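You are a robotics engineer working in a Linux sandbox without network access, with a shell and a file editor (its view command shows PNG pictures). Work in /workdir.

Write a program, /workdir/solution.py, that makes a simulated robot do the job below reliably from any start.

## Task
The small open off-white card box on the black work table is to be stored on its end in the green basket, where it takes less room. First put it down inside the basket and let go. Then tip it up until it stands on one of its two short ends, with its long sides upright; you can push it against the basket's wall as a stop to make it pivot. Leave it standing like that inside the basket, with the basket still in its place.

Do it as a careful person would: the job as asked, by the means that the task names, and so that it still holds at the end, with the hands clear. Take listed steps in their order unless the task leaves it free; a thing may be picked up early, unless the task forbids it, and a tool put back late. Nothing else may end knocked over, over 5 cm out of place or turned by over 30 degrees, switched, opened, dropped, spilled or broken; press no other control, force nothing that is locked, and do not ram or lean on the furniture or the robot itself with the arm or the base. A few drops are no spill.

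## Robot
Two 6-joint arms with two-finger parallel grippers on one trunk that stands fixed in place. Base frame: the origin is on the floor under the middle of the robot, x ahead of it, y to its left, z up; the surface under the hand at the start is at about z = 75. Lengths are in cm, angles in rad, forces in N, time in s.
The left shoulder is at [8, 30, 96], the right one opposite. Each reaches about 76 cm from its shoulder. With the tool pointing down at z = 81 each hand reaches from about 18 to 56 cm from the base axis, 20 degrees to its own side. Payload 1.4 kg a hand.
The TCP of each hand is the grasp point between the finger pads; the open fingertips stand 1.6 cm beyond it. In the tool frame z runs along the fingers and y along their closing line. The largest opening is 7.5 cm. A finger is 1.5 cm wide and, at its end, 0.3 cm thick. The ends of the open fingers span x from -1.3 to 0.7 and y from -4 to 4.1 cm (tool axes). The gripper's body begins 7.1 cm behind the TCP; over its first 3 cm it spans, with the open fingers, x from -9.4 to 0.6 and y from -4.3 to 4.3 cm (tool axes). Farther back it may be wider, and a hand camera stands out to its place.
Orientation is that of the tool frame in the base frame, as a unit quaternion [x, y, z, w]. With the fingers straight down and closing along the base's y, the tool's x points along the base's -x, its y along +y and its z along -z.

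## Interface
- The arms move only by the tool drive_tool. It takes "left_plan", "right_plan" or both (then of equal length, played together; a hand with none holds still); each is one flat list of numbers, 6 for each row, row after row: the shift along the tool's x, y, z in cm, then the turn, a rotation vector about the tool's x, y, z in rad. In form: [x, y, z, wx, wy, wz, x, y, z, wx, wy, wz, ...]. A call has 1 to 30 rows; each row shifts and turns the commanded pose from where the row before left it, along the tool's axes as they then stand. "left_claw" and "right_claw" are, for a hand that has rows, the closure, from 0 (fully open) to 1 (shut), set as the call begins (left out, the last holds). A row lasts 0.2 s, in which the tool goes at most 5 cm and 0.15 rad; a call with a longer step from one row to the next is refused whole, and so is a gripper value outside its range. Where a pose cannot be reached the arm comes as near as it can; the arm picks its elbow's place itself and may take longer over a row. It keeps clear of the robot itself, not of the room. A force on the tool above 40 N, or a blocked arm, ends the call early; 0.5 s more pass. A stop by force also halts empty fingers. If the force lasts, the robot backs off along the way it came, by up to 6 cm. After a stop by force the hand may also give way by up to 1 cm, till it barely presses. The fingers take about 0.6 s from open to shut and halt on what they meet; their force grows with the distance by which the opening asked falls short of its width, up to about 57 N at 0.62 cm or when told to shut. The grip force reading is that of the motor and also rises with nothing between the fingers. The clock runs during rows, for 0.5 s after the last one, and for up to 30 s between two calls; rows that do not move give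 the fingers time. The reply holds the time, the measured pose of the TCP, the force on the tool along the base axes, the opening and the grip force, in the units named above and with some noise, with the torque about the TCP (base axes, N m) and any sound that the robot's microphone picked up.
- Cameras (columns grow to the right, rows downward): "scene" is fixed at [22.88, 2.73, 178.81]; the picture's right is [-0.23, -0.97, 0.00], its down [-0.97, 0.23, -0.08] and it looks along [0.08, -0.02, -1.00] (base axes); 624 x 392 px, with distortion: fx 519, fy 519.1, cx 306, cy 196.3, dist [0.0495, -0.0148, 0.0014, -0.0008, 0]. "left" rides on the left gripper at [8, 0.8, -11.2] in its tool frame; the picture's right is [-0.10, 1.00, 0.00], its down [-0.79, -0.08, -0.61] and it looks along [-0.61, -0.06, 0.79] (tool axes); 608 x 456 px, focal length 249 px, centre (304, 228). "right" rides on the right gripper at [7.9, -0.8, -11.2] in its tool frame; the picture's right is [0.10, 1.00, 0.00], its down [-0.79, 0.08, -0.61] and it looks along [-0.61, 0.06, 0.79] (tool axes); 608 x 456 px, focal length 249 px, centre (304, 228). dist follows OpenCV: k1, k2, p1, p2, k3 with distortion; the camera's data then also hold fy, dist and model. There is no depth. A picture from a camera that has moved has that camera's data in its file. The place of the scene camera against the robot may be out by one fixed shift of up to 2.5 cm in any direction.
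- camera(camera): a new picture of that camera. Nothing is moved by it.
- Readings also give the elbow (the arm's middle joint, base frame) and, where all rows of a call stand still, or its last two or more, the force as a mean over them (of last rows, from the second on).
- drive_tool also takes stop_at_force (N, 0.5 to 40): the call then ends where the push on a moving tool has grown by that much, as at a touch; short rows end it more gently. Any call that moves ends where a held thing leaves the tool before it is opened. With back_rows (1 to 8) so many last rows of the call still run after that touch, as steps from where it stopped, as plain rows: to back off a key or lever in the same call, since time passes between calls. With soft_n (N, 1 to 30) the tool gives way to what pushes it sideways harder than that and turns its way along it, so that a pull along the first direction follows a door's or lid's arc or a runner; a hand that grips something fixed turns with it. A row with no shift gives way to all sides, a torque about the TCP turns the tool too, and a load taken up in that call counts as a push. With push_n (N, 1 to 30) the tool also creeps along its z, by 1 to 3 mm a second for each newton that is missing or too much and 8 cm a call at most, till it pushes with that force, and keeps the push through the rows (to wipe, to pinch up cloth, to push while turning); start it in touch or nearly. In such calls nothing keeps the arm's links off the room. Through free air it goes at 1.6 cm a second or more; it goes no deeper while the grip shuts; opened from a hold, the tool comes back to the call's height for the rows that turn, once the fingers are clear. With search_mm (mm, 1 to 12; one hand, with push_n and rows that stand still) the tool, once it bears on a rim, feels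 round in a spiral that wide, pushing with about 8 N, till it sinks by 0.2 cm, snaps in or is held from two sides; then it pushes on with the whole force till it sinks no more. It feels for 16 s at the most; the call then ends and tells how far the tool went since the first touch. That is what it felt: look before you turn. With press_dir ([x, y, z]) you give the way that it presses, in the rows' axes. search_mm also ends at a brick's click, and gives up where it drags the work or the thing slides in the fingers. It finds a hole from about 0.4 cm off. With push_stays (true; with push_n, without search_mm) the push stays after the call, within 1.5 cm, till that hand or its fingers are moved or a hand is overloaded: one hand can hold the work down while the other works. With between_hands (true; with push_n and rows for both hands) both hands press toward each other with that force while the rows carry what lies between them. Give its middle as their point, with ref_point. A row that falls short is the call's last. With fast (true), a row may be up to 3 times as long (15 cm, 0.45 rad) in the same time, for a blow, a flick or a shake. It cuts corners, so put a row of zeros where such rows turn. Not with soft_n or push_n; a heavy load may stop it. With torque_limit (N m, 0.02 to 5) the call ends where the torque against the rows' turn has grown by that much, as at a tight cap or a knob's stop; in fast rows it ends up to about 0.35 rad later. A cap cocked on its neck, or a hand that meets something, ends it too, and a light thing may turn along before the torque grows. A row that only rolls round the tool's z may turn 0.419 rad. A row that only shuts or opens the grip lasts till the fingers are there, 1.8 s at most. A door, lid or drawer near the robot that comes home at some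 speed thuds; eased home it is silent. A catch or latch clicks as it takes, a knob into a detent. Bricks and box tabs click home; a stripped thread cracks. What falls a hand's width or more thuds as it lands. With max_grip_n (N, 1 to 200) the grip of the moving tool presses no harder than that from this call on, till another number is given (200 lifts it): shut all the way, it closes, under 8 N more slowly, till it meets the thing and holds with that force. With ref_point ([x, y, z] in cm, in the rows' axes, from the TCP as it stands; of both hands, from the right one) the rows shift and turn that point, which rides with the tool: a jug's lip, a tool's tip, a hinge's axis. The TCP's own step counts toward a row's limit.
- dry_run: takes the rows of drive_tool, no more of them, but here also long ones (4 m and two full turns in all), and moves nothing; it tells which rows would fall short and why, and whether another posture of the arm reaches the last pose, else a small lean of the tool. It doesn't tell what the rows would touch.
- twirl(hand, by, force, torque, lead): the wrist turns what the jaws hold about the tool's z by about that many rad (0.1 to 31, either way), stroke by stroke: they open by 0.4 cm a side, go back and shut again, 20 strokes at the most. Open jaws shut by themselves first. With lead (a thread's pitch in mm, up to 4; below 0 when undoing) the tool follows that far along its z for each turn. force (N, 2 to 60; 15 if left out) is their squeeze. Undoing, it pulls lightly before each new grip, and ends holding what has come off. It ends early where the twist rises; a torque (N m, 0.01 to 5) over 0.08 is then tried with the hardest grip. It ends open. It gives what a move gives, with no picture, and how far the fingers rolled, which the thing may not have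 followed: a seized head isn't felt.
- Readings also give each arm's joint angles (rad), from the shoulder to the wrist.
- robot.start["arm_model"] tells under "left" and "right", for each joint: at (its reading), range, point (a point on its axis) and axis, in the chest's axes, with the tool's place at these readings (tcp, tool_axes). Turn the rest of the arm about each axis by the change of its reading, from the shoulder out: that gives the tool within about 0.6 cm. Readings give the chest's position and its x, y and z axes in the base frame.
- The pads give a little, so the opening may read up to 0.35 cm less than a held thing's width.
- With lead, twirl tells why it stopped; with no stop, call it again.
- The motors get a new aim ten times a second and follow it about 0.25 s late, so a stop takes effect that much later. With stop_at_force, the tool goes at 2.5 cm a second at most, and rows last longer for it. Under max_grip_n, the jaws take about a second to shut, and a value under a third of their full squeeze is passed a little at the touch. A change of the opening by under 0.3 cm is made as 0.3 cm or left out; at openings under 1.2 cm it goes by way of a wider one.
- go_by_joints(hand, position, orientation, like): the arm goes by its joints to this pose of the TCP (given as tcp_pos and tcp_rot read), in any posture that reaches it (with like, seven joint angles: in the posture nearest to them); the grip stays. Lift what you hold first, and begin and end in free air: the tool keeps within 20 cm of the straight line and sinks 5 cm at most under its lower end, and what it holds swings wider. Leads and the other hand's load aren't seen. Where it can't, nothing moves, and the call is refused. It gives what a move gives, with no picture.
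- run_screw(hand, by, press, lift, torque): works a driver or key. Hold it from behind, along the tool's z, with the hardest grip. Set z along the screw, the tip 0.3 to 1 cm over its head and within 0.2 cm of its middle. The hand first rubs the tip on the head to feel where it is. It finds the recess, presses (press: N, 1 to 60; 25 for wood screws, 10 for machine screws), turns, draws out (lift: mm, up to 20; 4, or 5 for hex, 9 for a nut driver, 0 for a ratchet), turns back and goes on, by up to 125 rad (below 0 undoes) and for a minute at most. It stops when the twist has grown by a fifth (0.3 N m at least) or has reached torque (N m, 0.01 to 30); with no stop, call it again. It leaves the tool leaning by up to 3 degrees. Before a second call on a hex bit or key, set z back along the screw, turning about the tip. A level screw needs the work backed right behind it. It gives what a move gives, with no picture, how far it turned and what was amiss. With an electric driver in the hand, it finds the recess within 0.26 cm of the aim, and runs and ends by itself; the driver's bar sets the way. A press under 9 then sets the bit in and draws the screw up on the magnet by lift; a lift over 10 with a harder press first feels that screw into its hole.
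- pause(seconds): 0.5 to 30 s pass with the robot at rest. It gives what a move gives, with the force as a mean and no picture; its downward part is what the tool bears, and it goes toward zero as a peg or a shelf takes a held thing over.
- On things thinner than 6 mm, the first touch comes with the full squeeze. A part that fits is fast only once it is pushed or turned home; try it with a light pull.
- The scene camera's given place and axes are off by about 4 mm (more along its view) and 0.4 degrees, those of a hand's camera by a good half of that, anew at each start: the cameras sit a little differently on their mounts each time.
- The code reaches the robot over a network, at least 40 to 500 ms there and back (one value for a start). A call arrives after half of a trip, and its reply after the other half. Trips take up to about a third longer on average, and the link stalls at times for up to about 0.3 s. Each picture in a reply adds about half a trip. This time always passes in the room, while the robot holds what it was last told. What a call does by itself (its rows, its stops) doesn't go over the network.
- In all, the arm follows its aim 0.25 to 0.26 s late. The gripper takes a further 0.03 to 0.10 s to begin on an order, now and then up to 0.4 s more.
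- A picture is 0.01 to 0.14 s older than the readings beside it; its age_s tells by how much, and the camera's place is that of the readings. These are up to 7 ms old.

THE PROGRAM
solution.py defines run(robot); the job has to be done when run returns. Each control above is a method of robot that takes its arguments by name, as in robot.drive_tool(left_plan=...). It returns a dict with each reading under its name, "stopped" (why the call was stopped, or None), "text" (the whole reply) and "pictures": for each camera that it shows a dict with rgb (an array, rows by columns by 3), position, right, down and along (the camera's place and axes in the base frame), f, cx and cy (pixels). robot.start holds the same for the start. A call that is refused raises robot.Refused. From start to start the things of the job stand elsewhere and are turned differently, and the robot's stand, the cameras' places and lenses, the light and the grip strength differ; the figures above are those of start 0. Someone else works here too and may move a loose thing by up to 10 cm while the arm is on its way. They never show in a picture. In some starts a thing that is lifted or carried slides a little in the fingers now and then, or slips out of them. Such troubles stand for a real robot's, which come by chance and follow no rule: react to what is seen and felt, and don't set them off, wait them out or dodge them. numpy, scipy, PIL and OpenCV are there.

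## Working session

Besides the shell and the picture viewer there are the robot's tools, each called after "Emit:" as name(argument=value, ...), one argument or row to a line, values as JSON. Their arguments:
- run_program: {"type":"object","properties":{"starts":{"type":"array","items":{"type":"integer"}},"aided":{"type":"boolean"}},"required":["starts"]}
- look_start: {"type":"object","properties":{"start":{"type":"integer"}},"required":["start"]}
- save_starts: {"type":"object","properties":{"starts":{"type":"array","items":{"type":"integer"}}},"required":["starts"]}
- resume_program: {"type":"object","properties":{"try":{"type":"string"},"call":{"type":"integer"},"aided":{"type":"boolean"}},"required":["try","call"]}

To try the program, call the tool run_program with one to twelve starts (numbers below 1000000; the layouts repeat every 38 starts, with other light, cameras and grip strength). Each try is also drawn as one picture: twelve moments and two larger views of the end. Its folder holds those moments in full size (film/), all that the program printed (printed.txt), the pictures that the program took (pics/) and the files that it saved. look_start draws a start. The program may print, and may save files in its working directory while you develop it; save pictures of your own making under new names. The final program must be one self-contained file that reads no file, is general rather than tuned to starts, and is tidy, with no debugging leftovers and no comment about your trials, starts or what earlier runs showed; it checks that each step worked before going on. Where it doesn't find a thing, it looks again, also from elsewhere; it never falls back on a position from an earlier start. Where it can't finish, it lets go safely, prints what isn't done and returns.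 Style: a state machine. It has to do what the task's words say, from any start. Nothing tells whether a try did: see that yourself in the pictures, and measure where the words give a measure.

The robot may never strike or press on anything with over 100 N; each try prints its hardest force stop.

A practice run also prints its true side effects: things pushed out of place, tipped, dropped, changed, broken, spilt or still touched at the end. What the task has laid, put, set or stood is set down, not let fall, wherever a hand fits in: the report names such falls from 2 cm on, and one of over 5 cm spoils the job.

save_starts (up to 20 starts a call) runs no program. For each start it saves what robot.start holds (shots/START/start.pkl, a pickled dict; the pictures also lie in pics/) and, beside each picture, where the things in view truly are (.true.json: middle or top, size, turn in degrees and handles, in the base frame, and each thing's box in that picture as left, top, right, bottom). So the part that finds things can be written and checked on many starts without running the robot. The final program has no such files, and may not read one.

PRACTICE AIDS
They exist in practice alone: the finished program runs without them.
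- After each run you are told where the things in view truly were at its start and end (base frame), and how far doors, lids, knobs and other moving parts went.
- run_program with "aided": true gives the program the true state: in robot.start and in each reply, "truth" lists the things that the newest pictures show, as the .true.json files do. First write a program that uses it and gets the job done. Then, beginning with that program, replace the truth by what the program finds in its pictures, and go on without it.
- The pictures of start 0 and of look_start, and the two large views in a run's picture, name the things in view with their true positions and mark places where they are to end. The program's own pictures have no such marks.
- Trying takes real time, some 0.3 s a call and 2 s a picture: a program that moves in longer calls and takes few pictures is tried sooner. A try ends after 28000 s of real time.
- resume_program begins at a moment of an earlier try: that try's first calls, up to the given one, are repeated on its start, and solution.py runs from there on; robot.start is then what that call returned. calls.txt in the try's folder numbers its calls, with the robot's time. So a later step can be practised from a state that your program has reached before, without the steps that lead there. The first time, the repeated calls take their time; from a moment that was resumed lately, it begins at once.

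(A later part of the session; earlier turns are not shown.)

Emit:
run_program(
  starts=[122,131,132,133,134,135,136,137,138,139,140,141],
)

```text
start 122: the program ran to its end; ended at 96 s after 56 calls; force stops 0; side effects: none; picture: runs/023_start122/film.png
truly, at the start (base frame, cm): small white box middle [52.1, 17.2, 76.7], turned -160.0 degrees; green basket top [39.1, -12.0, 75.4], turned 167.0 degrees; green basket middle [39.1, -12.0, 78.0], turned 167.0 degrees; finished cord lock middle [61.4, -22.6, 75.4], turned -134.0 degrees; bench scale tare button middle [63.4, -8.5, 76.9], slid to -0.0 (shut 0.0, open 0.2); finished cord lock middle [62.8, -25.8, 75.4], turned -51.0 degrees; finished cord lock middle [64.6, -23.4, 75.4], turned 119.0 degrees
truly, at the end (base frame, cm): small white box middle [39.6, -9.9, 79.6], turned 172.0 degrees; green basket top [39.6, -12.2, 75.4], turned 167.0 degrees; green basket middle [39.6, -12.2, 78.0], turned 167.0 degrees
truly, parts that move: bench scale tare button slides from 0 (shut) to 2 (open) mm: -0 at the start, -0 to -0 on the way, -0 at the end; cord lock button slides from 0 (shut) to 4 (open) mm: -0 at the start, -0 to -0 on the way, -0 at the end
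Done: the box stands on its end in the basket.
surv plan appr pinc carr set_ plan go_o aim_ tip_ chec fini

start 131: the program ran to its end; ended at 102 s after 59 calls; force stops 0; side effects: none; picture: runs/023_start131/film.png
truly, at the start (base frame, cm): small white box middle [33.7, 4.6, 76.7], turned -134.0 degrees; green basket top [28.4, -18.0, 75.4], turned -4.0 degrees; green basket middle [28.4, -18.0, 78.0], turned -4.0 degrees; cord lock button middle [50.9, -32.1, 75.4], slid to -0.0 (shut 0.0, open 0.4); finished cord lock middle [51.4, -32.6, 75.4], turned -134.0 degrees; bench scale tare button middle [53.4, -18.5, 76.9], slid to -0.0 (shut 0.0, open 0.2); finished cord lock middle [52.8, -35.8, 75.4], turned -51.0 degrees; finished cord lock middle [54.6, -33.4, 75.4], turned 119.0 degrees; lid middle [59.0, 7.0, 80.9], turned -180.0 degrees; finished cord lock middle [55.8, -36.9, 75.4], turned 81.0 degrees; cord lock button middle [57.8, -34.4, 75.4], slid to -0.0 (shut 0.0, open 0.4); parts scoop middle [59.8, -26.2, 77.1], turned 180.0 degrees; lidded box middle [59.0, 7.0, 78.0], turned -180.0 degrees; finished cord lock middle [58.5, -34.4, 75.4], turned -86.0 degrees; finished cord lock middle [59.6, -37.1, 75.4], turned 70.0 degrees; spring stock bag middle [57.2, -44.5, 76.1]
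truly, at the end (base frame, cm): small white box middle [28.6, -16.4, 79.6], turned 174.0 degrees; green basket top [28.1, -18.2, 75.4], turned -4.0 degrees; green basket middle [28.1, -18.2, 78.0], turned -4.0 degrees; cord lock button middle [52.3, -36.3, 75.4], slid to -0.0 (shut 0.0, open 0.4); cord lock button middle [50.9, -32.1, 75.4], slid to -0.0 (shut 0.0, open 0.4); finished cord lock middle [51.4, -32.6, 75.4], turned -134.0 degrees; finished cord lock middle [52.8, -35.8, 75.4], turned -51.0 degrees; finished cord lock middle [54.6, -33.4, 75.4], turned 119.0 degrees; spring stock bag middle [57.2, -44.5, 76.1]; finished cord lock middle [55.8, -36.9, 75.4], turned 81.0 degrees; cord lock button middle [55.2, -33.1, 75.4], slid to -0.0 (shut 0.0, open 0.4); cord lock button middle [56.5, -37.0, 75.4], slid to -0.0 (shut 0.0, open 0.4); shell stock bag middle [56.9, -55.2, 76.6]; cord lock button middle [57.8, -34.4, 75.4], slid to -0.0 (shut 0.0, open 0.4); finished cord lock middle [58.5, -34.4, 75.4], turned -86.0 degrees; finished cord lock middle [59.6, -37.1, 75.4], turned 70.0 degrees
truly, parts that move: cord lock button slides from 0 (shut) to 4 (open) mm: -0 at the start, -0 to -0 on the way, -0 at the end; bench scale tare button slides from 0 (shut) to 2 (open) mm: -0 at the start, -0 to -0 on the way, -0 at the end
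Done: the box stands on its end in the basket.
surv plan appr pinc plan appr pinc carr set_ plan go_o aim_ tip_ chec fini

start 132: the program ran to its end; ended at 103 s after 60 calls; force stops 0; side effects: none; picture: runs/023_start132/film.png
truly, at the start (base frame, cm): small white box middle [49.7, 18.2, 76.7], turned -155.0 degrees; green basket top [36.5, -12.1, 75.4], turned 40.0 degrees; green basket middle [36.5, -12.1, 78.0], turned 40.0 degrees; cord lock button middle [55.9, -22.1, 75.4], slid to -0.0 (shut 0.0, open 0.4); finished cord lock middle [56.4, -22.6, 75.4], turned -134.0 degrees; bench scale tare button middle [58.4, -8.5, 76.9], slid to -0.0 (shut 0.0, open 0.2); cord lock button middle [57.3, -26.2, 75.4], slid to -0.0 (shut 0.0, open 0.4); finished cord lock middle [57.8, -25.8, 75.4], turned -51.0 degrees; finished cord lock middle [59.6, -23.4, 75.4], turned 119.0 degrees; cord lock button middle [60.2, -23.1, 75.4], slid to -0.0 (shut 0.0, open 0.4); finished cord lock middle [60.9, -26.8, 75.4], turned 81.0 degrees; cord lock button middle [61.5, -26.9, 75.4], slid to -0.0 (shut 0.0, open 0.4); cord lock button middle [62.8, -24.4, 75.4], slid to -0.0 (shut 0.0, open 0.4); parts scoop middle [64.8, -16.2, 77.1], turned -180.0 degrees; finished cord lock middle [63.5, -24.4, 75.4], turned -86.0 degrees; finished cord lock middle [64.6, -27.1, 75.4], turned 70.0 degrees
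truly, at the end (base frame, cm): small white box middle [37.8, -12.6, 79.6], turned -143.0 degrees; green basket top [36.6, -11.8, 75.4], turned 40.0 degrees; green basket middle [36.6, -11.8, 78.0], turned 40.0 degrees
truly, parts that move: cord lock button slides from 0 (shut) to 4 (open) mm: -0 at the start, -0 to -0 on the way, -0 at the end; bench scale tare button slides from 0 (shut) to 2 (open) mm: -0 at the start, -0 to -0 on the way, -0 at the end; work lamp switch slides from 0 (shut) to 2 (open) mm: -0 at the start, -0 to -0 on the way, -0 at the end
Done: the box stands on its end in the basket.
surv plan appr pinc carr set_ plan go_o aim_ tip_ chec fini

start 133: the program ran to its end; ended at 114 s after 64 calls; force stops 0; side effects: none; picture: runs/023_start133/film.png
truly, at the start (base frame, cm): small white box middle [31.8, 17.1, 76.7], turned -26.0 degrees; green basket top [39.4, -9.4, 75.4], turned 16.0 degrees; green basket middle [39.4, -9.4, 78.0], turned 16.0 degrees; cord lock button middle [55.9, -22.1, 75.4], slid to -0.0 (shut 0.0, open 0.4); finished cord lock middle [56.4, -22.6, 75.4], turned -134.0 degrees; bench scale tare button middle [58.4, -8.5, 76.9], slid to -0.0 (shut 0.0, open 0.2); cord lock button middle [57.3, -26.2, 75.4], slid to -0.0 (shut 0.0, open 0.4); finished cord lock middle [57.8, -25.8, 75.4], turned -51.0 degrees; finished cord lock middle [59.6, -23.4, 75.4], turned 119.0 degrees; cord lock button middle [60.2, -23.1, 75.4], slid to -0.0 (shut 0.0, open 0.4); finished cord lock middle [60.9, -26.8, 75.4], turned 81.0 degrees; cord lock button middle [61.5, -26.9, 75.4], slid to -0.0 (shut 0.0, open 0.4); cord lock button middle [62.8, -24.4, 75.4], slid to -0.0 (shut 0.0, open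 0.4); parts scoop middle [64.8, -16.2, 77.1], turned -180.0 degrees; finished cord lock middle [63.5, -24.4, 75.4], turned -86.0 degrees; lid middle [64.0, 17.0, 80.9], turned -180.0 degrees
truly, at the end (base frame, cm): small white box middle [40.7, -8.6, 79.6], turned 13.0 degrees; green basket top [39.3, -8.2, 75.4], turned 16.0 degrees; green basket middle [39.3, -8.2, 78.0], turned 16.0 degrees; scorched reject shell middle [56.5, -62.0, 75.4], turned 125.0 degrees; shell stock bag middle [61.9, -45.1, 76.6]
truly, parts that move: cord lock button slides from 0 (shut) to 4 (open) mm: -0 at the start, -0 to -0 on the way, -0 at the end; bench scale tare button slides from 0 (shut) to 2 (open) mm: -0 at the start, -0 to -0 on the way, -0 at the end
Done: the box stands on its end in the basket.
surv plan appr pinc plan appr pinc carr set_ plan go_o aim_ tip_ chec fini

start 134: the program ran to its end; ended at 107 s after 58 calls; force stops 0; side effects: none; picture: runs/023_start134/film.png
truly, at the start (base frame, cm): small white box middle [42.3, 17.7, 76.7], turned 59.0 degrees; green basket top [38.9, -18.8, 75.4], turned -179.0 degrees; green basket middle [38.9, -18.8, 78.0], turned -179.0 degrees; cord lock button middle [55.9, -27.1, 75.4], slid to -0.0 (shut 0.0, open 0.4); finished cord lock middle [56.4, -27.6, 75.4], turned -134.0 degrees; bench scale tare button middle [58.4, -13.5, 76.9], slid to -0.0 (shut 0.0, open 0.2); cord lock button middle [57.3, -31.3, 75.4], slid to -0.0 (shut 0.0, open 0.4); finished cord lock middle [57.8, -30.8, 75.4], turned -51.0 degrees; finished cord lock middle [59.6, -28.4, 75.4], turned 119.0 degrees; cord lock button middle [60.2, -28.1, 75.4], slid to -0.0 (shut 0.0, open 0.4); finished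 cord lock middle [60.8, -31.9, 75.4], turned 81.0 degrees; finished cord lock middle [63.5, -29.4, 75.4], turned -86.0 degrees; parts scoop middle [64.8, -21.2, 77.1], turned 180.0 degrees; finished cord lock middle [64.6, -32.1, 75.4], turned 70.0 degrees; spring stock bag middle [62.2, -39.5, 76.1]; lid middle [64.0, 12.0, 80.9], turned -180.0 degrees
truly, at the end (base frame, cm): small white box middle [39.4, -18.4, 79.6], turned 3.0 degrees; green basket top [39.3, -19.0, 75.4], turned -179.0 degrees; green basket middle [39.3, -19.0, 78.0], turned -179.0 degrees; cord lock button middle [57.3, -31.3, 75.4], slid to -0.0 (shut 0.0, open 0.4)
truly, parts that move: cord lock button slides from 0 (shut) to 4 (open) mm: -0 at the start, -0 to -0 on the way, -0 at the end; bench scale tare button slides from 0 (shut) to 2 (open) mm: -0 at the start, -0 to -0 on the way, -0 at the end
Done: the box stands on its end in the basket.
surv plan appr pinc carr set_ plan go_o aim_ tip_ chec fini

start 135: the program ran to its end; ended at 117 s after 59 calls; force stops 0; side effects: none; picture: runs/023_start135/film.png
truly, at the start (base frame, cm): small white box middle [31.1, 14.1, 76.7], turned -151.0 degrees; green basket top [44.0, -12.0, 75.4], turned -180.0 degrees; green basket middle [44.0, -12.0, 78.0], turned -180.0 degrees; bench scale tare button middle [58.4, -13.5, 76.9], slid to -0.0 (shut 0.0, open 0.2); cord lock button middle [55.9, -27.1, 75.4], slid to -0.0 (shut 0.0, open 0.4); finished cord lock middle [56.4, -27.6, 75.4], turned -134.0 degrees; cord lock button middle [57.3, -31.2, 75.4], slid to -0.0 (shut 0.0, open 0.4); finished cord lock middle [57.8, -30.8, 75.4], turned -51.0 degrees; finished cord lock middle [59.6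, -28.4, 75.4], turned 119.0 degrees; cord lock button middle [60.2, -28.1, 75.4], slid to -0.0 (shut 0.0, open 0.4); parts scoop middle [64.8, -21.2, 77.1], turned -180.0 degrees; lid middle [64.0, 12.0, 80.9], turned -180.0 degrees; finished cord lock middle [60.9, -31.8, 75.4], turned 81.0 degrees; cord lock button middle [61.5, -31.9, 75.4], slid to -0.0 (shut 0.0, open 0.4); bench scale middle [67.0, -8.0, 75.9], turned -90.0 degrees; lidded box middle [64.0, 12.0, 78.0], turned -180.0 degrees
truly, at the end (base frame, cm): small white box middle [45.1, -10.2, 79.6], turned 180.0 degrees; green basket middle [44.8, -12.1, 78.0], turned -180.0 degrees; cord lock button middle [57.3, -31.2, 75.4], slid to -0.0 (shut 0.0, open 0.4)
truly, parts that move: bench scale tare button slides from 0 (shut) to 2 (open) mm: -0 at the start, -0 to -0 on the way, -0 at the end; cord lock button slides from 0 (shut) to 4 (open) mm: -0 at the start, -0 to -0 on the way, -0 at the end
Done: the box stands on its end in the basket.
surv plan appr pinc carr set_ plan go_o aim_ tip_ chec fini

start 136: the program ran to its end; ended at 196 s after 122 calls; force stops 0; side effects: none; picture: runs/023_start136/film.png
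truly, at the start (base frame, cm): small white box middle [41.6, 22.3, 76.7], turned -56.0 degrees; green basket top [49.1, -14.3, 75.4], turned -179.0 degrees; green basket middle [49.1, -14.3, 78.0], turned -179.0 degrees; bench scale tare button middle [63.4, -13.5, 76.9], slid to -0.0 (shut 0.0, open 0.2); cord lock button middle [60.9, -27.1, 75.4], slid to -0.0 (shut 0.0, open 0.4); finished cord lock middle [61.4, -27.6, 75.4], turned -134.0 degrees; finished cord lock middle [62.8, -30.8, 75.4], turned -51.0 degrees; finished cord lock middle [64.6, -28.4, 75.4], turned 119.0 degrees
truly, at the end (base frame, cm): small white box middle [51.0, -13.3, 79.6], turned 7.0 degrees; green basket top [50.8, -15.9, 75.4], turned -178.0 degrees; green basket middle [50.8, -15.9, 78.0], turned -178.0 degrees
truly, parts that move: bench scale tare button slides from 0 (shut) to 2 (open) mm: -0 at the start, -0 to -0 on the way, -0 at the end; cord lock button slides from 0 (shut) to 4 (open) mm: -0 at the start, -0 to -0 on the way, -0 at the end
check: the box has not come to stand
Done: the box stands on its end in the basket.
surv plan appr pinc plan appr pinc carr set_ plan appr pinc carr set_ plan go_o aim_ tip_ chec ! reco surv plan go_o aim_ tip_ chec fini

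start 137: the program ran to its end; ended at 100 s after 58 calls; force stops 0; side effects: none; picture: runs/023_start137/film.png
truly, at the start (base frame, cm): small white box middle [39.6, 11.8, 76.7], turned 37.0 degrees; green basket top [39.5, -20.0, 75.4], turned 19.0 degrees; green basket middle [39.5, -20.0, 78.0], turned 19.0 degrees; cord lock button middle [55.9, -32.1, 75.4], slid to -0.0 (shut 0.0, open 0.4); bench scale tare button middle [58.4, -18.5, 76.9], slid to -0.0 (shut 0.0, open 0.2); finished cord lock middle [56.4, -32.6, 75.4], turned -134.0 degrees; finished cord lock middle [59.6, -33.4, 75.4], turned 119.0 degrees; parts scoop middle [64.8, -26.2, 77.1], turned 180.0 degrees; finished cord lock middle [63.5, -34.4, 75.4], turned -86.0 degrees; finished cord lock middle [64.6, -37.1, 75.4], turned 70.0 degrees; bench scale middle [67.0, -13.0, 75.9], turned -90.0 degrees; spring stock bag middle [62.2, -44.5, 76.1]; finished cord lock middle [67.1, -33.6, 75.4], turned 19.0 degrees; cord lock button middle [67.3, -34.2, 75.4], slid to -0.0 (shut 0.0, open 0.4)
truly, at the end (base frame, cm): small white box middle [39.4, -18.3, 79.6], turned 21.0 degrees; green basket top [39.8, -20.4, 75.4], turned 19.0 degrees; green basket middle [39.8, -20.4, 78.0], turned 19.0 degrees; cord lock button middle [57.3, -36.3, 75.4], slid to -0.0 (shut 0.0, open 0.4); cord lock button middle [55.9, -32.1, 75.4], slid to -0.0 (shut 0.0, open 0.4); finished cord lock middle [56.4, -32.6, 75.4], turned -134.0 degrees; finished cord lock middle [57.8, -35.8, 75.4], turned -51.0 degrees
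truly, parts that move: cord lock button slides from 0 (shut) to 4 (open) mm: -0 at the start, -0 to -0 on the way, -0 at the end; bench scale tare button slides from 0 (shut) to 2 (open) mm: -0 at the start, -0 to -0 on the way, -0 at the end
Done: the box stands on its end in the basket.
surv plan appr pinc carr set_ plan go_o aim_ tip_ chec fini

start 138: the program ran to its end; ended at 92 s after 55 calls; force stops 0; side effects: none; picture: runs/023_start138/film.png
truly, at the start (base frame, cm): small white box middle [38.5, 13.1, 76.7], turned -95.0 degrees; green basket top [35.3, -21.0, 75.4], turned -4.0 degrees; green basket middle [35.3, -21.0, 78.0], turned -4.0 degrees; bench scale tare button middle [58.4, -18.5, 76.9], slid to -0.0 (shut 0.0, open 0.2); parts scoop middle [64.8, -26.2, 77.1], turned 180.0 degrees; finished cord lock middle [63.5, -34.4, 75.4], turned -86.0 degrees; finished cord lock middle [64.6, -37.1, 75.4], turned 70.0 degrees; bench scale middle [67.0, -13.0, 75.9], turned -90.0 degrees; cord lock button middle [65.2, -37.3, 75.4], slid to -0.0 (shut 0.0, open 0.4); finished cord lock middle [67.1, -33.6, 75.4], turned 19.0 degrees; spring stock bag middle [62.2, -44.5, 76.1]
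truly, at the end (base frame, cm): small white box middle [36.5, -18.8, 79.6], turned 178.0 degrees; green basket top [35.8, -20.7, 75.4], turned -4.0 degrees; green basket middle [35.8, -20.7, 78.0], turned -4.0 degrees; cord lock button middle [57.3, -36.3, 75.4], slid to -0.0 (shut 0.0, open 0.4); cord lock button middle [55.9, -32.1, 75.4], slid to -0.0 (shut 0.0, open 0.4); finished cord lock middle [56.4, -32.6, 75.4], turned -134.0 degrees; finished cord lock middle [57.8, -35.8, 75.4], turned -51.0 degrees
truly, parts that move: bench scale tare button slides from 0 (shut) to 2 (open) mm: -0 at the start, -0 to -0 on the way, -0 at the end; cord lock button slides from 0 (shut) to 4 (open) mm: -0 at the start, -0 to -0 on the way, -0 at the end
Done: the box stands on its end in the basket.
surv plan appr pinc carr set_ plan go_o aim_ tip_ chec fini

start 139: the program ran to its end; ended at 96 s after 55 calls; force stops 0; side effects: none; picture: runs/023_start139/film.png
truly, at the start (base frame, cm): small white box middle [43.9, 13.1, 76.7], turned -173.0 degrees; green basket top [42.6, -23.4, 75.4], turned 158.0 degrees; green basket middle [42.6, -23.4, 78.0], turned 158.0 degrees; cord lock button middle [60.9, -32.1, 75.4], slid to -0.0 (shut 0.0, open 0.4); finished cord lock middle [61.4, -32.6, 75.4], turned -134.0 degrees; bench scale tare button middle [63.4, -18.5, 76.9], slid to -0.0 (shut 0.0, open 0.2); cord lock button middle [62.3, -36.3, 75.4], slid to -0.0 (shut 0.0, open 0.4); finished cord lock middle [62.8, -35.8, 75.4], turned -51.0 degrees; finished cord lock middle [64.6, -33.4, 75.4], turned 119.0 degrees; cord lock button middle [65.2, -33.1, 75.4], slid to -0.0 (shut 0.0, open 0.4)
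truly, at the end (base frame, cm): small white box middle [43.8, -22.6, 79.6], turned 157.0 degrees; green basket top [42.6, -24.1, 75.4], turned 158.0 degrees; green basket middle [42.6, -24.1, 78.0], turned 158.0 degrees
truly, parts that move: cord lock button slides from 0 (shut) to 4 (open) mm: -0 at the start, -0 to -0 on the way, -0 at the end; bench scale tare button slides from 0 (shut) to 2 (open) mm: -0 at the start, -0 to -0 on the way, -0 at the end
Done: the box stands on its end in the basket.
surv plan appr pinc carr set_ plan go_o aim_ tip_ chec fini

start 140: the program ran to its end; ended at 121 s after 60 calls; force stops 0; side effects: none; picture: runs/023_start140/film.png
truly, at the start (base frame, cm): small white box middle [37.1, 17.2, 76.7], turned -165.0 degrees; green basket top [39.2, -13.0, 75.4], turned 6.0 degrees; green basket middle [39.2, -13.0, 78.0], turned 6.0 degrees; cord lock button middle [60.9, -27.1, 75.4], slid to -0.0 (shut 0.0, open 0.4); bench scale tare button middle [63.4, -13.5, 76.9], slid to -0.0 (shut 0.0, open 0.2); finished cord lock middle [61.4, -27.6, 75.4], turned -134.0 degrees; finished cord lock middle [62.8, -30.8, 75.4], turned -51.0 degrees
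truly, at the end (base frame, cm): small white box middle [39.2, -14.1, 79.6], turned -172.0 degrees; green basket top [39.2, -12.8, 75.4], turned 6.0 degrees; green basket middle [39.2, -12.8, 78.0], turned 6.0 degrees
truly, parts that move: cord lock button slides from 0 (shut) to 4 (open) mm: -0 at the start, -0 to -0 on the way, -0 at the end; bench scale tare button slides from 0 (shut) to 2 (open) mm: -0 at the start, -0 to -0 on the way, -0 at the end
Done: the box stands on its end in the basket.
surv plan appr pinc carr set_ plan go_o aim_ tip_ chec fini

start 141: the program ran to its end; ended at 97 s after 55 calls; force stops 0; side effects: none; picture: runs/023_start141/film.png
truly, at the start (base frame, cm): small white box middle [41.4, 10.9, 76.7], turned 26.0 degrees; green basket top [40.6, -20.6, 75.4], turned -165.0 degrees; green basket middle [40.6, -20.6, 78.0], turned -165.0 degrees; cord lock button middle [55.9, -27.1, 75.4], slid to -0.0 (shut 0.0, open 0.4); bench scale tare button middle [58.4, -13.5, 76.9], slid to -0.0 (shut 0.0, open 0.2); finished cord lock middle [56.4, -27.6, 75.4], turned -134.0 degrees; cord lock button middle [57.3, -31.3, 75.4], slid to -0.0 (shut 0.0, open 0.4); finished cord lock middle [57.8, -30.8, 75.4], turned -51.0 degrees; finished cord lock middle [59.6, -28.4, 75.4], turned 119.0 degrees; cord lock button middle [60.2, -28.1, 75.4], slid to -0.0 (shut 0.0, open 0.4); finished cord lock middle [60.8, -31.9, 75.4], turned 81.0 degrees
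truly, at the end (base frame, cm): small white box middle [40.5, -18.6, 79.6], turned 17.0 degrees; green basket top [41.0, -20.4, 75.4], turned -165.0 degrees; green basket middle [41.0, -20.4, 78.0], turned -165.0 degrees; cord lock button middle [57.3, -31.3, 75.4], slid to -0.0 (shut 0.0, open 0.4)
truly, parts that move: cord lock button slides from 0 (shut) to 4 (open) mm: -0 at the start, -0 to -0 on the way, -0 at the end; bench scale tare button slides from 0 (shut) to 2 (open) mm: -0 at the start, -0 to -0 on the way, -0 at the end
Done: the box stands on its end in the basket.
surv plan appr pinc carr set_ plan go_o aim_ tip_ chec fini
```

```bash
cd /workdir; grep -n "go_over_box" runs/023_start136/trace.txt; awk '/go_over_box/{p=1} p' runs/023_start136/trace.txt | cut -c1-150
```

```text
87:[62] go_over_box box (48.5 -11.0 75.4 y-176) bk (48.8 -14.9 75.0 y4)
134:[93] go_over_box box (50.7 -19.5 75.4 y-0) bk (50.7 -16.8 75.0 y2)
[62] go_over_box box (48.5 -11.0 75.4 y-176) bk (48.8 -14.9 75.0 y4)
    r 18 at [ 49.32 -14.87  87.14] lag [-0.02 -0.03 -0.5 ] op 1.45
  pic 8 right 
    fit lying (48.8 -10.4 75.4 y3) sup 1.00 seen 1.00 dbt 0.02 hol 0.77 miss 0.16 err [ 1.02 -0.66 -0.11]
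    fit standing None
    fit basket (48.6 -14.1 75.0 y4) sup 0.97 seen 0.37 dbt 0.18 hol 0.00 miss 0.12 err [ 1.16 -0.47 -0.14]
[64] aim_at_rim box (48.8 -10.4 75.4 y-177) bk (48.7 -14.4 75.0 y4)
    r 4 at [ 49.75 -14.59  84.29] lag [ 0.19 -0.27  0.54] op 1.45
  pic 9 right 
    fit lying (48.6 -10.1 75.4 y-177) sup 1.00 seen 1.00 dbt 0.02 hol 0.46 miss 0.14 err [ 1.67 -0.45 -0.07]
    fit standing None
    r 1 at [ 49.66 -14.22  83.37] lag [ 0.27 -0.21  0.46] op 1.45
    r 1 at [ 49.42 -13.93  83.27] lag [ 0.29 -0.12  0.36] op 1.45
[68] tip_up box (48.6 -10.1 75.4 y-177) bk (48.7 -14.4 75.0 y4)
    r 3 tip [0.13 0.24 4.4 ] lag [ 0.4  -0.05  0.57] F1
    r 1 tip [-0.02  0.2   4.09] lag [ 0.35 -0.    0.56] F2
    r 2 tip [0.01 0.23 3.51] lag [0.39 0.02 0.58] F2
    r 2 tip [0.04 0.25 3.18] lag [0.41 0.05 0.85] F2
    r 2 tip [0.21 0.3  3.13] lag [0.57 0.09 1.4 ] F5
    r 2 tip [0.32 0.06 3.11] lag [0.68 0.35 1.39] F6
    r 2 tip [ 0.23 -0.09  2.88] lag [0.58 0.67 1.16] F4
    r 2 tip [ 0.27 -0.11  2.83] lag [0.61 0.85 1.71] F6
    r 2 tip [ 0.3  -0.23  2.8 ] lag [0.64 1.21 1.68] F7
    r 2 tip [ 0.22 -1.49  2.3 ] lag [0.57 0.48 1.18] F3
    r 2 tip [-0.34 -1.75  1.  ] lag [0.04 0.44 0.47] F3
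    r 2 tip [-0.22 -1.85  0.93] lag [0.15 0.53 1.  ] F4
    r 2 tip [-0.14 -1.95  0.86] lag [0.23 0.62 1.53] F5
    r 2 tip [-0.   -2.07  0.86] lag [0.36 0.98 1.54] F6
    r 2 tip [ 0.34 -2.52  0.83] lag [0.68 1.02 1.51] F5
    r 2 tip [ 0.39 -2.82  0.82] lag [0.73 1.22 1.5 ] F5
    r 2 tip [ 0.5  -3.27  0.83] lag [0.83 1.26 1.52] F4
    r 2 tip [ 0.53 -3.64  0.81] lag [0.86 1.39 1.5 ] F4
    r 7 tip [ 0.   -3.91  1.45] lag [-0.44 -0.19 -0.59] F-1
    r 10 tip [ 0.15 -6.89  1.48] lag [-0.3   0.03 -0.87] F-2
    r 31 tip [ 0.37 -7.37 11.9 ] lag [-0.06  0.06 -1.  ] F-3
[90] check box (49.0 -16.5 75.4 y3) bk (48.7 -14.4 75.0 y4)
  pic 10 right 
    fit lying (49.5 -18.2 75.4 y-178) sup 1.00 seen 1.00 dbt 0.02 hol 0.74 miss 0.13 err [ 1.51 -0.53 -0.19]
    fit standing None
  !! Setback('the box has not come to stand')
[91] recover box (49.5 -18.2 75.4 y2) bk (48.7 -14.4 75.0 y4)
[91] survey box (49.5 -18.2 75.4 y2) bk (48.7 -14.4 75.0 y4)
    r 19 at [ 23.82 -46.35 100.84] lag [ 0.27 -0.   -0.16] op 1.45
  pic 11 scene 
    fit basket (50.7 -16.8 75.0 y-178) sup 1.00 seen 1.00 dbt 0.12 hol 0.00 miss 0.10 err [ 0.02 -0.01  0.02]
    fit lying (50.7 -19.5 75.4 y-0) sup 1.00 seen 1.00 dbt 0.21 hol 0.96 miss 0.53 err [ 0.02 -0.01 -0.04]
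[93] plan box (50.7 -19.5 75.4 y-0) bk (50.7 -16.8 75.0 y2)
[93] go_over_box box (50.7 -19.5 75.4 y-0) bk (50.7 -16.8 75.0 y2)
    r 26 at [ 50.94 -15.85  87.95] lag [-0.08 -0.29  0.24] op 1.45
  pic 12 right 
    fit lying (50.8 -19.1 75.4 y2) sup 1.00 seen 1.00 dbt 0.02 hol 0.80 miss 0.13 err [ 1.15 -1.07 -0.47]
    fit standing None
    fit basket (50.5 -15.9 75.0 y5) sup 1.00 seen 0.36 dbt 0.19 hol 0.00 miss 0.11 err [ 1.71 -0.66 -0.51]
[95] aim_at_rim box (50.8 -19.1 75.4 y2) bk (50.5 -16.5 75.0 y5)
    r 4 at [ 51.21 -15.33  84.74] lag [ 0.23 -0.15  0.55] op 1.45
  pic 13 right 
    fit lying (50.8 -19.0 75.4 y2) sup 1.00 seen 1.00 dbt 0.02 hol 0.69 miss 0.11 err [ 1.57 -0.52 -0.48]
    fit standing None
    r 1 at [ 51.21 -15.17  83.99] lag [ 0.29 -0.09  0.6 ] op 1.45
    r 1 at [ 50.97 -14.99  83.8 ] lag [0.33 0.   0.41] op 1.45
[99] tip_up box (50.8 -19.0 75.4 y2) bk (50.5 -16.5 75.0 y5)
    r 3 tip [0.05 0.06 4.39] lag [-0.27 -0.05  0.6 ] F2
    r 1 tip [0.03 0.11 4.05] lag [-0.23 -0.05  0.56] F2
    r 2 tip [-0.08  0.08  3.56] lag [-0.34 -0.08  0.67] F2
    r 2 tip [-0.07  0.11  3.1 ] lag [-0.33 -0.06  0.81] F2
    r 2 tip [-0.38  0.02  3.05] lag [-0.61 -0.15  1.37] F4
    r 2 tip [-0.71  0.06  2.98] lag [-0.91 -0.11  1.9 ] F7
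    r 2 tip [-0.68 -0.04  2.97] lag [-0.87  0.27  1.89] F6
    r 2 tip [-0.74 -0.62  2.97] lag [-0.93  0.19  1.89] F6
    r 2 tip [-0.84 -1.52  2.77] lag [-1.03 -0.2   1.69] F4
    r 2 tip [-0.04 -1.48  1.48] lag [-0.28  0.33  0.4 ] F2
    r 2 tip [ 0.07 -1.52  1.03] lag [-0.19  0.49  0.54] F2
    r 2 tip [-0.03 -1.77  0.9 ] lag [-0.28  0.43  1.02] F2
    r 2 tip [-0.35 -2.18  0.63] lag [-0.58  0.22  1.35] F3
    r 2 tip [-0.42 -2.38  0.16] lag [-0.65  0.24  1.48] F6
    r 2 tip [-0.61 -2.87  0.12] lag [-0.83  0.26  1.44] F5
    r 2 tip [-0.8  -3.53  0.15] lag [-1.01  0.11  1.47] F4
    r 6 tip [-0.72 -3.35  1.3 ] lag [ 0.02  0.15 -0.06] F-0
    r 10 tip [-0.89 -6.62  1.86] lag [-0.15  0.09  0.2 ] F1
    r 31 tip [-0.34 -6.97 11.19] lag [ 0.36  0.22 -1.17] F-3
[119] check box (50.6 -13.2 75.4 y-178) bk (50.5 -16.5 75.0 y5)
  pic 14 right 
    fit lying None
    fit standing (51.8 -13.5 75.4 y10) sup 1.00 seen 1.00 dbt 0.02 hol 0.00 miss 0.18 err [ 1.97 -0.36 -0.71]
[120] finish box (51.8 -13.5 75.4 y-170) bk (50.5 -16.5 75.0 y5)
    r 26 at [ 23.52 -46.44 101.02] lag [-0.03 -0.09  0.02] op 1.45
  pic 15 scene 
```

View /workdir/runs/023_start136/film.png

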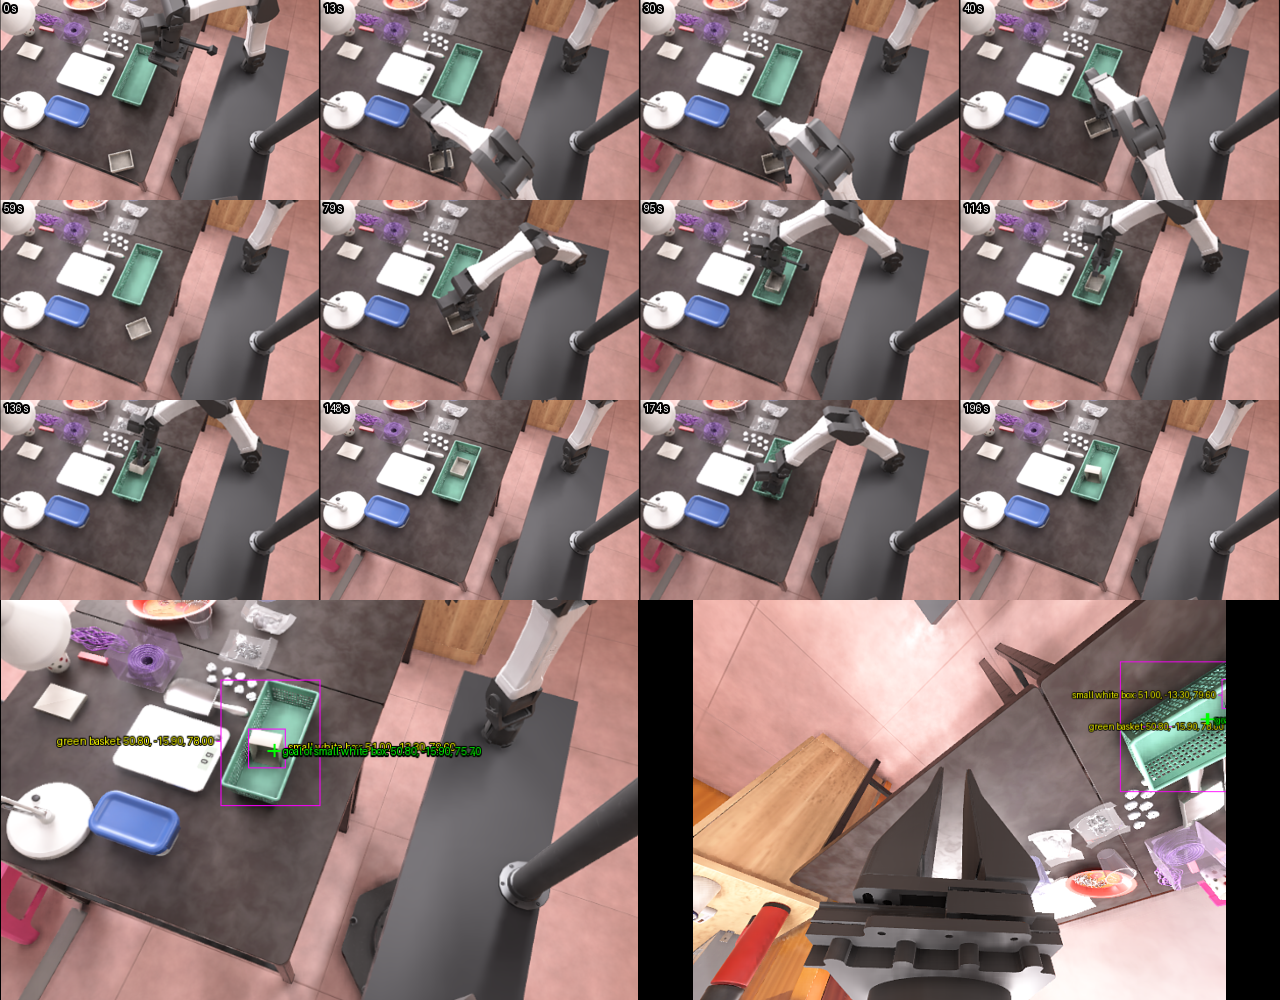

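Emit:
run_program(
  starts=[136],
  aided=true,
)

```text
start 136: the program ran to its end; ended at 195 s after 121 calls; force stops 0; side effects: none; picture: runs/024_start136/film.png
truly, at the start (base frame, cm): small white box middle [41.6, 22.3, 76.7], turned -56.0 degrees; green basket top [49.1, -14.3, 75.4], turned -179.0 degrees; green basket middle [49.1, -14.3, 78.0], turned -179.0 degrees; bench scale tare button middle [63.4, -13.5, 76.9], slid to -0.0 (shut 0.0, open 0.2); cord lock button middle [60.9, -27.1, 75.4], slid to -0.0 (shut 0.0, open 0.4); finished cord lock middle [61.4, -27.6, 75.4], turned -134.0 degrees; finished cord lock middle [62.8, -30.8, 75.4], turned -51.0 degrees; finished cord lock middle [64.6, -28.4, 75.4], turned 119.0 degrees
truly, at the end (base frame, cm): small white box middle [49.9, -19.6, 79.6], turned -11.0 degrees; green basket top [49.9, -14.6, 75.4], turned -179.0 degrees; green basket middle [49.9, -14.6, 78.0], turned -179.0 degrees
truly, parts that move: bench scale tare button slides from 0 (shut) to 2 (open) mm: -0 at the start, -0 to -0 on the way, -0 at the end; cord lock button slides from 0 (shut) to 4 (open) mm: -0 at the start, -0 to -0 on the way, -0 at the end
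check: the box has not come to stand
Done: the box stands on its end in the basket.
surv plan appr pinc plan appr pinc carr set_ plan appr pinc carr set_ plan go_o aim_ tip_ chec ! reco surv plan go_o aim_ tip_ chec fini
```

```bash
cd /workdir; awk '/tip_up box/{p=1} /finish/{p=0} p' runs/024_start136/trace.txt | cut -c1-170
```

```text
[66] tip_up box (48.4 -10.2 75.4 y-177) bk (48.7 -14.5 75.0 y4)
    r 3 tip [0.14 0.28 4.53] lag [ 0.37 -0.1   0.56] F1 t0 edge-tip -0.00 x0.7 y1 bk [0. 0.] y-179
    r 1 tip [0.01 0.22 4.26] lag [ 0.36 -0.04  0.59] F3 t0 edge-tip 0.06 x0.7 y1 bk [0. 0.] y-179
    r 2 tip [-0.02  0.22  3.55] lag [ 0.34 -0.04  0.47] F2 t0 edge-tip 0.06 x0.7 y1 bk [0. 0.] y-179
    r 2 tip [0.08 0.26 3.15] lag [ 0.43 -0.    0.68] F2 t0 edge-tip 0.02 x0.7 y1 bk [0. 0.] y-179
    r 2 tip [0.16 0.29 2.82] lag [0.5  0.02 0.95] F4 t0 edge-tip -0.01 x0.7 y1 bk [0. 0.] y-179
    r 2 tip [0.29 0.45 2.65] lag [0.62 0.18 1.38] F5 t0 edge-tip -0.27 x0.7 y1 bk [0. 0.] y-179
    r 2 tip [0.43 0.65 2.42] lag [0.75 0.37 1.76] F6 t0 edge-tip -0.47 x0.7 y1 bk [0. 0.] y-179
    r 2 tip [0.56 0.45 2.39] lag [0.87 0.66 1.73] F6 t0 edge-tip -0.17 x0.7 y1 bk [0. 0.] y-179
    r 2 tip [0.58 0.41 2.38] lag [0.89 1.09 1.72] F7 t0 edge-tip -0.23 x0.8 y1 bk [0. 0.] y-179
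    r 2 tip [ 0.48 -0.43  2.1 ] lag [0.8  0.78 1.44] F4 t18 edge-tip -0.54 x0.8 y1 bk [ 0.1  -0.01] y-179
    r 2 tip [ 0.02 -1.38  1.3 ] lag [0.36 0.35 0.63] F2 t34 edge-tip -1.14 x0.8 y0 bk [ 0.1  -0.01] y-179
    r 2 tip [-0.02 -1.59  0.86] lag [0.33 0.34 0.79] F3 t39 edge-tip -1.35 x0.8 y0 bk [ 0.1  -0.01] y-179
    r 2 tip [ 0.05 -1.63  0.81] lag [0.39 0.49 1.34] F7 t40 edge-tip -1.39 x0.8 y0 bk [ 0.1  -0.01] y-179
    r 2 tip [ 0.27 -1.63  0.75] lag [0.59 0.69 1.89] F8 t41 edge-tip -1.39 x1.0 y0 bk [0.31 0.08] y-179
    r 2 tip [ 0.32 -1.7   0.76] lag [0.64 1.09 1.9 ] F7 t42 edge-tip -1.39 x1.1 y0 bk [0.31 0.08] y-179
    r 2 tip [ 0.9  -2.6   0.57] lag [1.18 0.7  1.72] F5 t61 edge-tip -1.43 x1.0 y-1 bk [0.31 0.08] y-179
    r 2 tip [ 1.   -2.79  0.53] lag [1.27 1.   1.68] F4 t63 edge-tip -1.35 x0.9 y-3 bk [0.31 0.08] y-179
    r 2 tip [ 0.93 -3.09  0.48] lag [1.21 1.19 1.63] F5 t65 edge-tip -1.35 x1.0 y-6 bk [ 0.3  -0.02] y-179
    r 2 tip [ 0.97 -3.47  0.46] lag [1.25 1.3  1.61] F4 t66 edge-tip -1.42 x1.0 y-6 bk [ 0.38 -0.32] y-179
    r 7 tip [ 0.85 -3.68  1.65] lag [-0.04 -0.14 -0.04] F-1 t41 edge-tip -0.75 x1.2 y-9 bk [ 0.16 -0.61] y-179
    r 10 tip [ 0.93 -6.72  1.6 ] lag [ 0.06  0.04 -0.39] F-1 t62 edge-tip 1.04 x0.9 y-7 bk [ 0.16 -0.61] y-179
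    r 30 tip [ 0.69 -7.23 11.22] lag [-0.15  0.03 -1.13] F-2 t0 edge-tip 4.36 x1.5 y-9 bk [ 0.16 -0.61] y-179
[88] check box (48.8 -16.4 75.4 y3) bk (48.7 -14.5 75.0 y4)
  pic 10 right TRUE box [50.1, -14.0, 77.1] -9.0 t0 bk [49.3, -14.9, 78.0] -179.0 t0
    fit lying (49.3 -13.5 75.4 y174) sup 1.00 seen 0.63 dbt 0.03 hol 0.64 miss 0.13 err [ 1.79 -0.36 -0.17]
    fit standing None
  !! Setback('the box has not come to stand')
[89] recover box (49.3 -13.5 75.4 y-6) bk (48.7 -14.5 75.0 y4)
[89] survey box (49.3 -13.5 75.4 y-6) bk (48.7 -14.5 75.0 y4)
    r 19 at [ 23.95 -46.32 100.69] lag [ 0.4   0.03 -0.31] op 1.45
  pic 11 scene TRUE box [50.1, -14.0, 77.1] -9.0 t0 bk [49.3, -14.9, 78.0] -179.0 t0
    fit basket (50.1 -16.0 75.0 y1) sup 1.00 seen 1.00 dbt 0.11 hol 0.00 miss 0.10 err [ 0.02 -0.01  0.04]
    fit lying (50.7 -14.8 75.4 y-8) sup 1.00 seen 1.00 dbt 0.20 hol 0.86 miss 0.48 err [ 0.02 -0.01 -0.03]
[91] plan box (50.7 -14.8 75.4 y-8) bk (50.1 -16.0 75.0 y1)
[91] go_over_box box (50.7 -14.8 75.4 y-8) bk (50.1 -16.0 75.0 y1)
    r 20 at [ 50.77 -18.75  87.79] lag [ 0.03 -0.02  0.15] op 1.45
  pic 12 right TRUE box [50.1, -14.0, 77.1] -9.0 t0 bk [49.3, -14.9, 78.0] -179.0 t0
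    fit lying (49.5 -13.3 75.4 y174) sup 1.00 seen 1.00 dbt 0.02 hol 0.52 miss 0.17 err [ 1.09 -0.31 -0.05]
    fit standing None
    fit basket (48.7 -14.3 75.0 y4) sup 1.00 seen 0.34 dbt 0.15 hol 0.00 miss 0.08 err [ 1.25 -0.49 -0.07]
[93] aim_at_rim box (49.5 -13.3 75.4 y-6) bk (48.7 -14.6 75.0 y4)
    r 5 at [ 50.09 -17.33  84.14] lag [ 0.45 -0.02  0.45] op 1.45
  pic 13 right TRUE box [50.1, -14.0, 77.1] -9.0 t0 bk [49.3, -14.9, 78.0] -179.0 t0
    fit lying (49.5 -13.2 75.4 y174) sup 0.98 seen 1.00 dbt 0.02 hol 0.53 miss 0.21 err [ 1.95 -0.67 -0.05]
    fit standing None
    r 1 at [ 50.   -17.13  83.38] lag [0.35 0.05 0.49] op 1.45
    r 1 at [ 49.55 -17.22  82.94] lag [0.25 0.01 0.05] op 1.45
[97] tip_up box (49.5 -13.2 75.4 y-6) bk (48.7 -14.6 75.0 y4)
    r 3 tip [0.16 0.26 4.62] lag [0.39 0.13 0.47] F1 t0 edge-tip 0.02 x0.7 y-9 bk [0. 0.] y-179
    r 1 tip [0.05 0.19 4.28] lag [0.42 0.17 0.43] F1 t0 edge-tip 0.09 x0.7 y-9 bk [0. 0.] y-179
    r 2 tip [0.02 0.18 3.75] lag [0.39 0.15 0.5 ] F2 t0 edge-tip 0.10 x0.7 y-9 bk [0. 0.] y-179
    r 2 tip [0.03 0.22 3.23] lag [0.4  0.19 0.58] F3 t0 edge-tip 0.07 x0.8 y-8 bk [0. 0.] y-179
    r 2 tip [0.25 0.23 3.13] lag [0.6  0.2  1.09] F5 t0 edge-tip 0.07 x0.9 y-8 bk [0.09 0.11] y-179
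    r 2 tip [0.72 0.37 3.03] lag [1.04 0.33 1.6 ] F7 t0 edge-tip 0.18 x1.4 y-7 bk [0.58 0.26] y-178
    r 2 tip [0.77 0.25 3.08] lag [1.1  0.7  1.65] F6 t0 edge-tip 0.30 x1.4 y-7 bk [0.58 0.26] y-178
    r 2 tip [0.83 0.18 3.07] lag [1.15 1.11 1.64] F6 t0 edge-tip 0.37 x1.4 y-7 bk [0.58 0.26] y-178
    r 2 tip [0.84 0.03 3.07] lag [1.16 1.45 1.64] F5 t2 edge-tip 0.36 x1.4 y-7 bk [0.58 0.26] y-178
    r 2 tip [ 0.85 -0.67  3.01] lag [1.17 1.24 1.58] F5 t14 edge-tip 0.32 x1.4 y-7 bk [0.58 0.26] y-178
    r 2 tip [ 0.36 -1.94  2.07] lag [0.71 0.52 0.63] F2 t53 edge-tip 0.23 x1.0 y-8 bk [0.22 0.83] y-179
    r 2 tip [-0.07 -2.2   1.28] lag [0.3  0.47 0.43] F2 t67 edge-tip -0.01 x0.9 y-8 bk [0.22 0.83] y-179
    r 2 tip [ 0.07 -2.41  0.9 ] lag [0.45 0.47 0.65] F3 t74 edge-tip -0.01 x1.0 y-8 bk [0.32 0.84] y-179
    r 2 tip [ 0.18 -2.47  0.8 ] lag [0.54 0.6  1.15] F5 t75 edge-tip 0.01 x1.0 y-8 bk [0.32 0.84] y-179
    r 2 tip [ 0.45 -2.47  0.63] lag [0.8  0.77 1.59] F6 t77 edge-tip 0.06 x1.3 y-9 bk [0.61 0.96] y-179
    r 2 tip [ 0.59 -3.05  0.46] lag [0.93 0.7  1.42] F4 t84 edge-tip 0.58 x1.2 y-9 bk [0.61 0.96] y-179
    r 2 tip [ 0.43 -3.45  0.1 ] lag [0.78 0.82 1.06] F5 t89 edge-tip 1.00 x1.2 y-11 bk [0.61 0.96] y-179
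    r 6 tip [ 0.1 -3.4  0.8] lag [-0.27  0.07 -0.52] F-3 t89 edge-tip 0.94 x1.1 y-11 bk [0.52 0.86] y-179
    r 10 tip [ 0.7  -6.25  1.11] lag [ 0.32  0.42 -0.51] F-1 t90 edge-tip 3.26 x1.0 y-11 bk [0.57 0.36] y-179
    r 33 tip [ 0.4  -6.88 11.61] lag [ 0.05  0.3  -1.22] F-2 t90 edge-tip 3.79 x1.0 y-11 bk [0.57 0.36] y-179
[118] check box (48.9 -19.1 75.4 y-6) bk (48.7 -14.6 75.0 y4)
  pic 14 right TRUE box [49.9, -19.6, 79.6] -11.0 t90 bk [49.9, -14.6, 78.0] -179.0 t0
    fit lying None
    fit standing (49.3 -19.0 75.4 y172) sup 1.00 seen 1.00 dbt 0.02 hol 0.00 miss 0.11 err [ 1.39 -0.36 -0.25]
```

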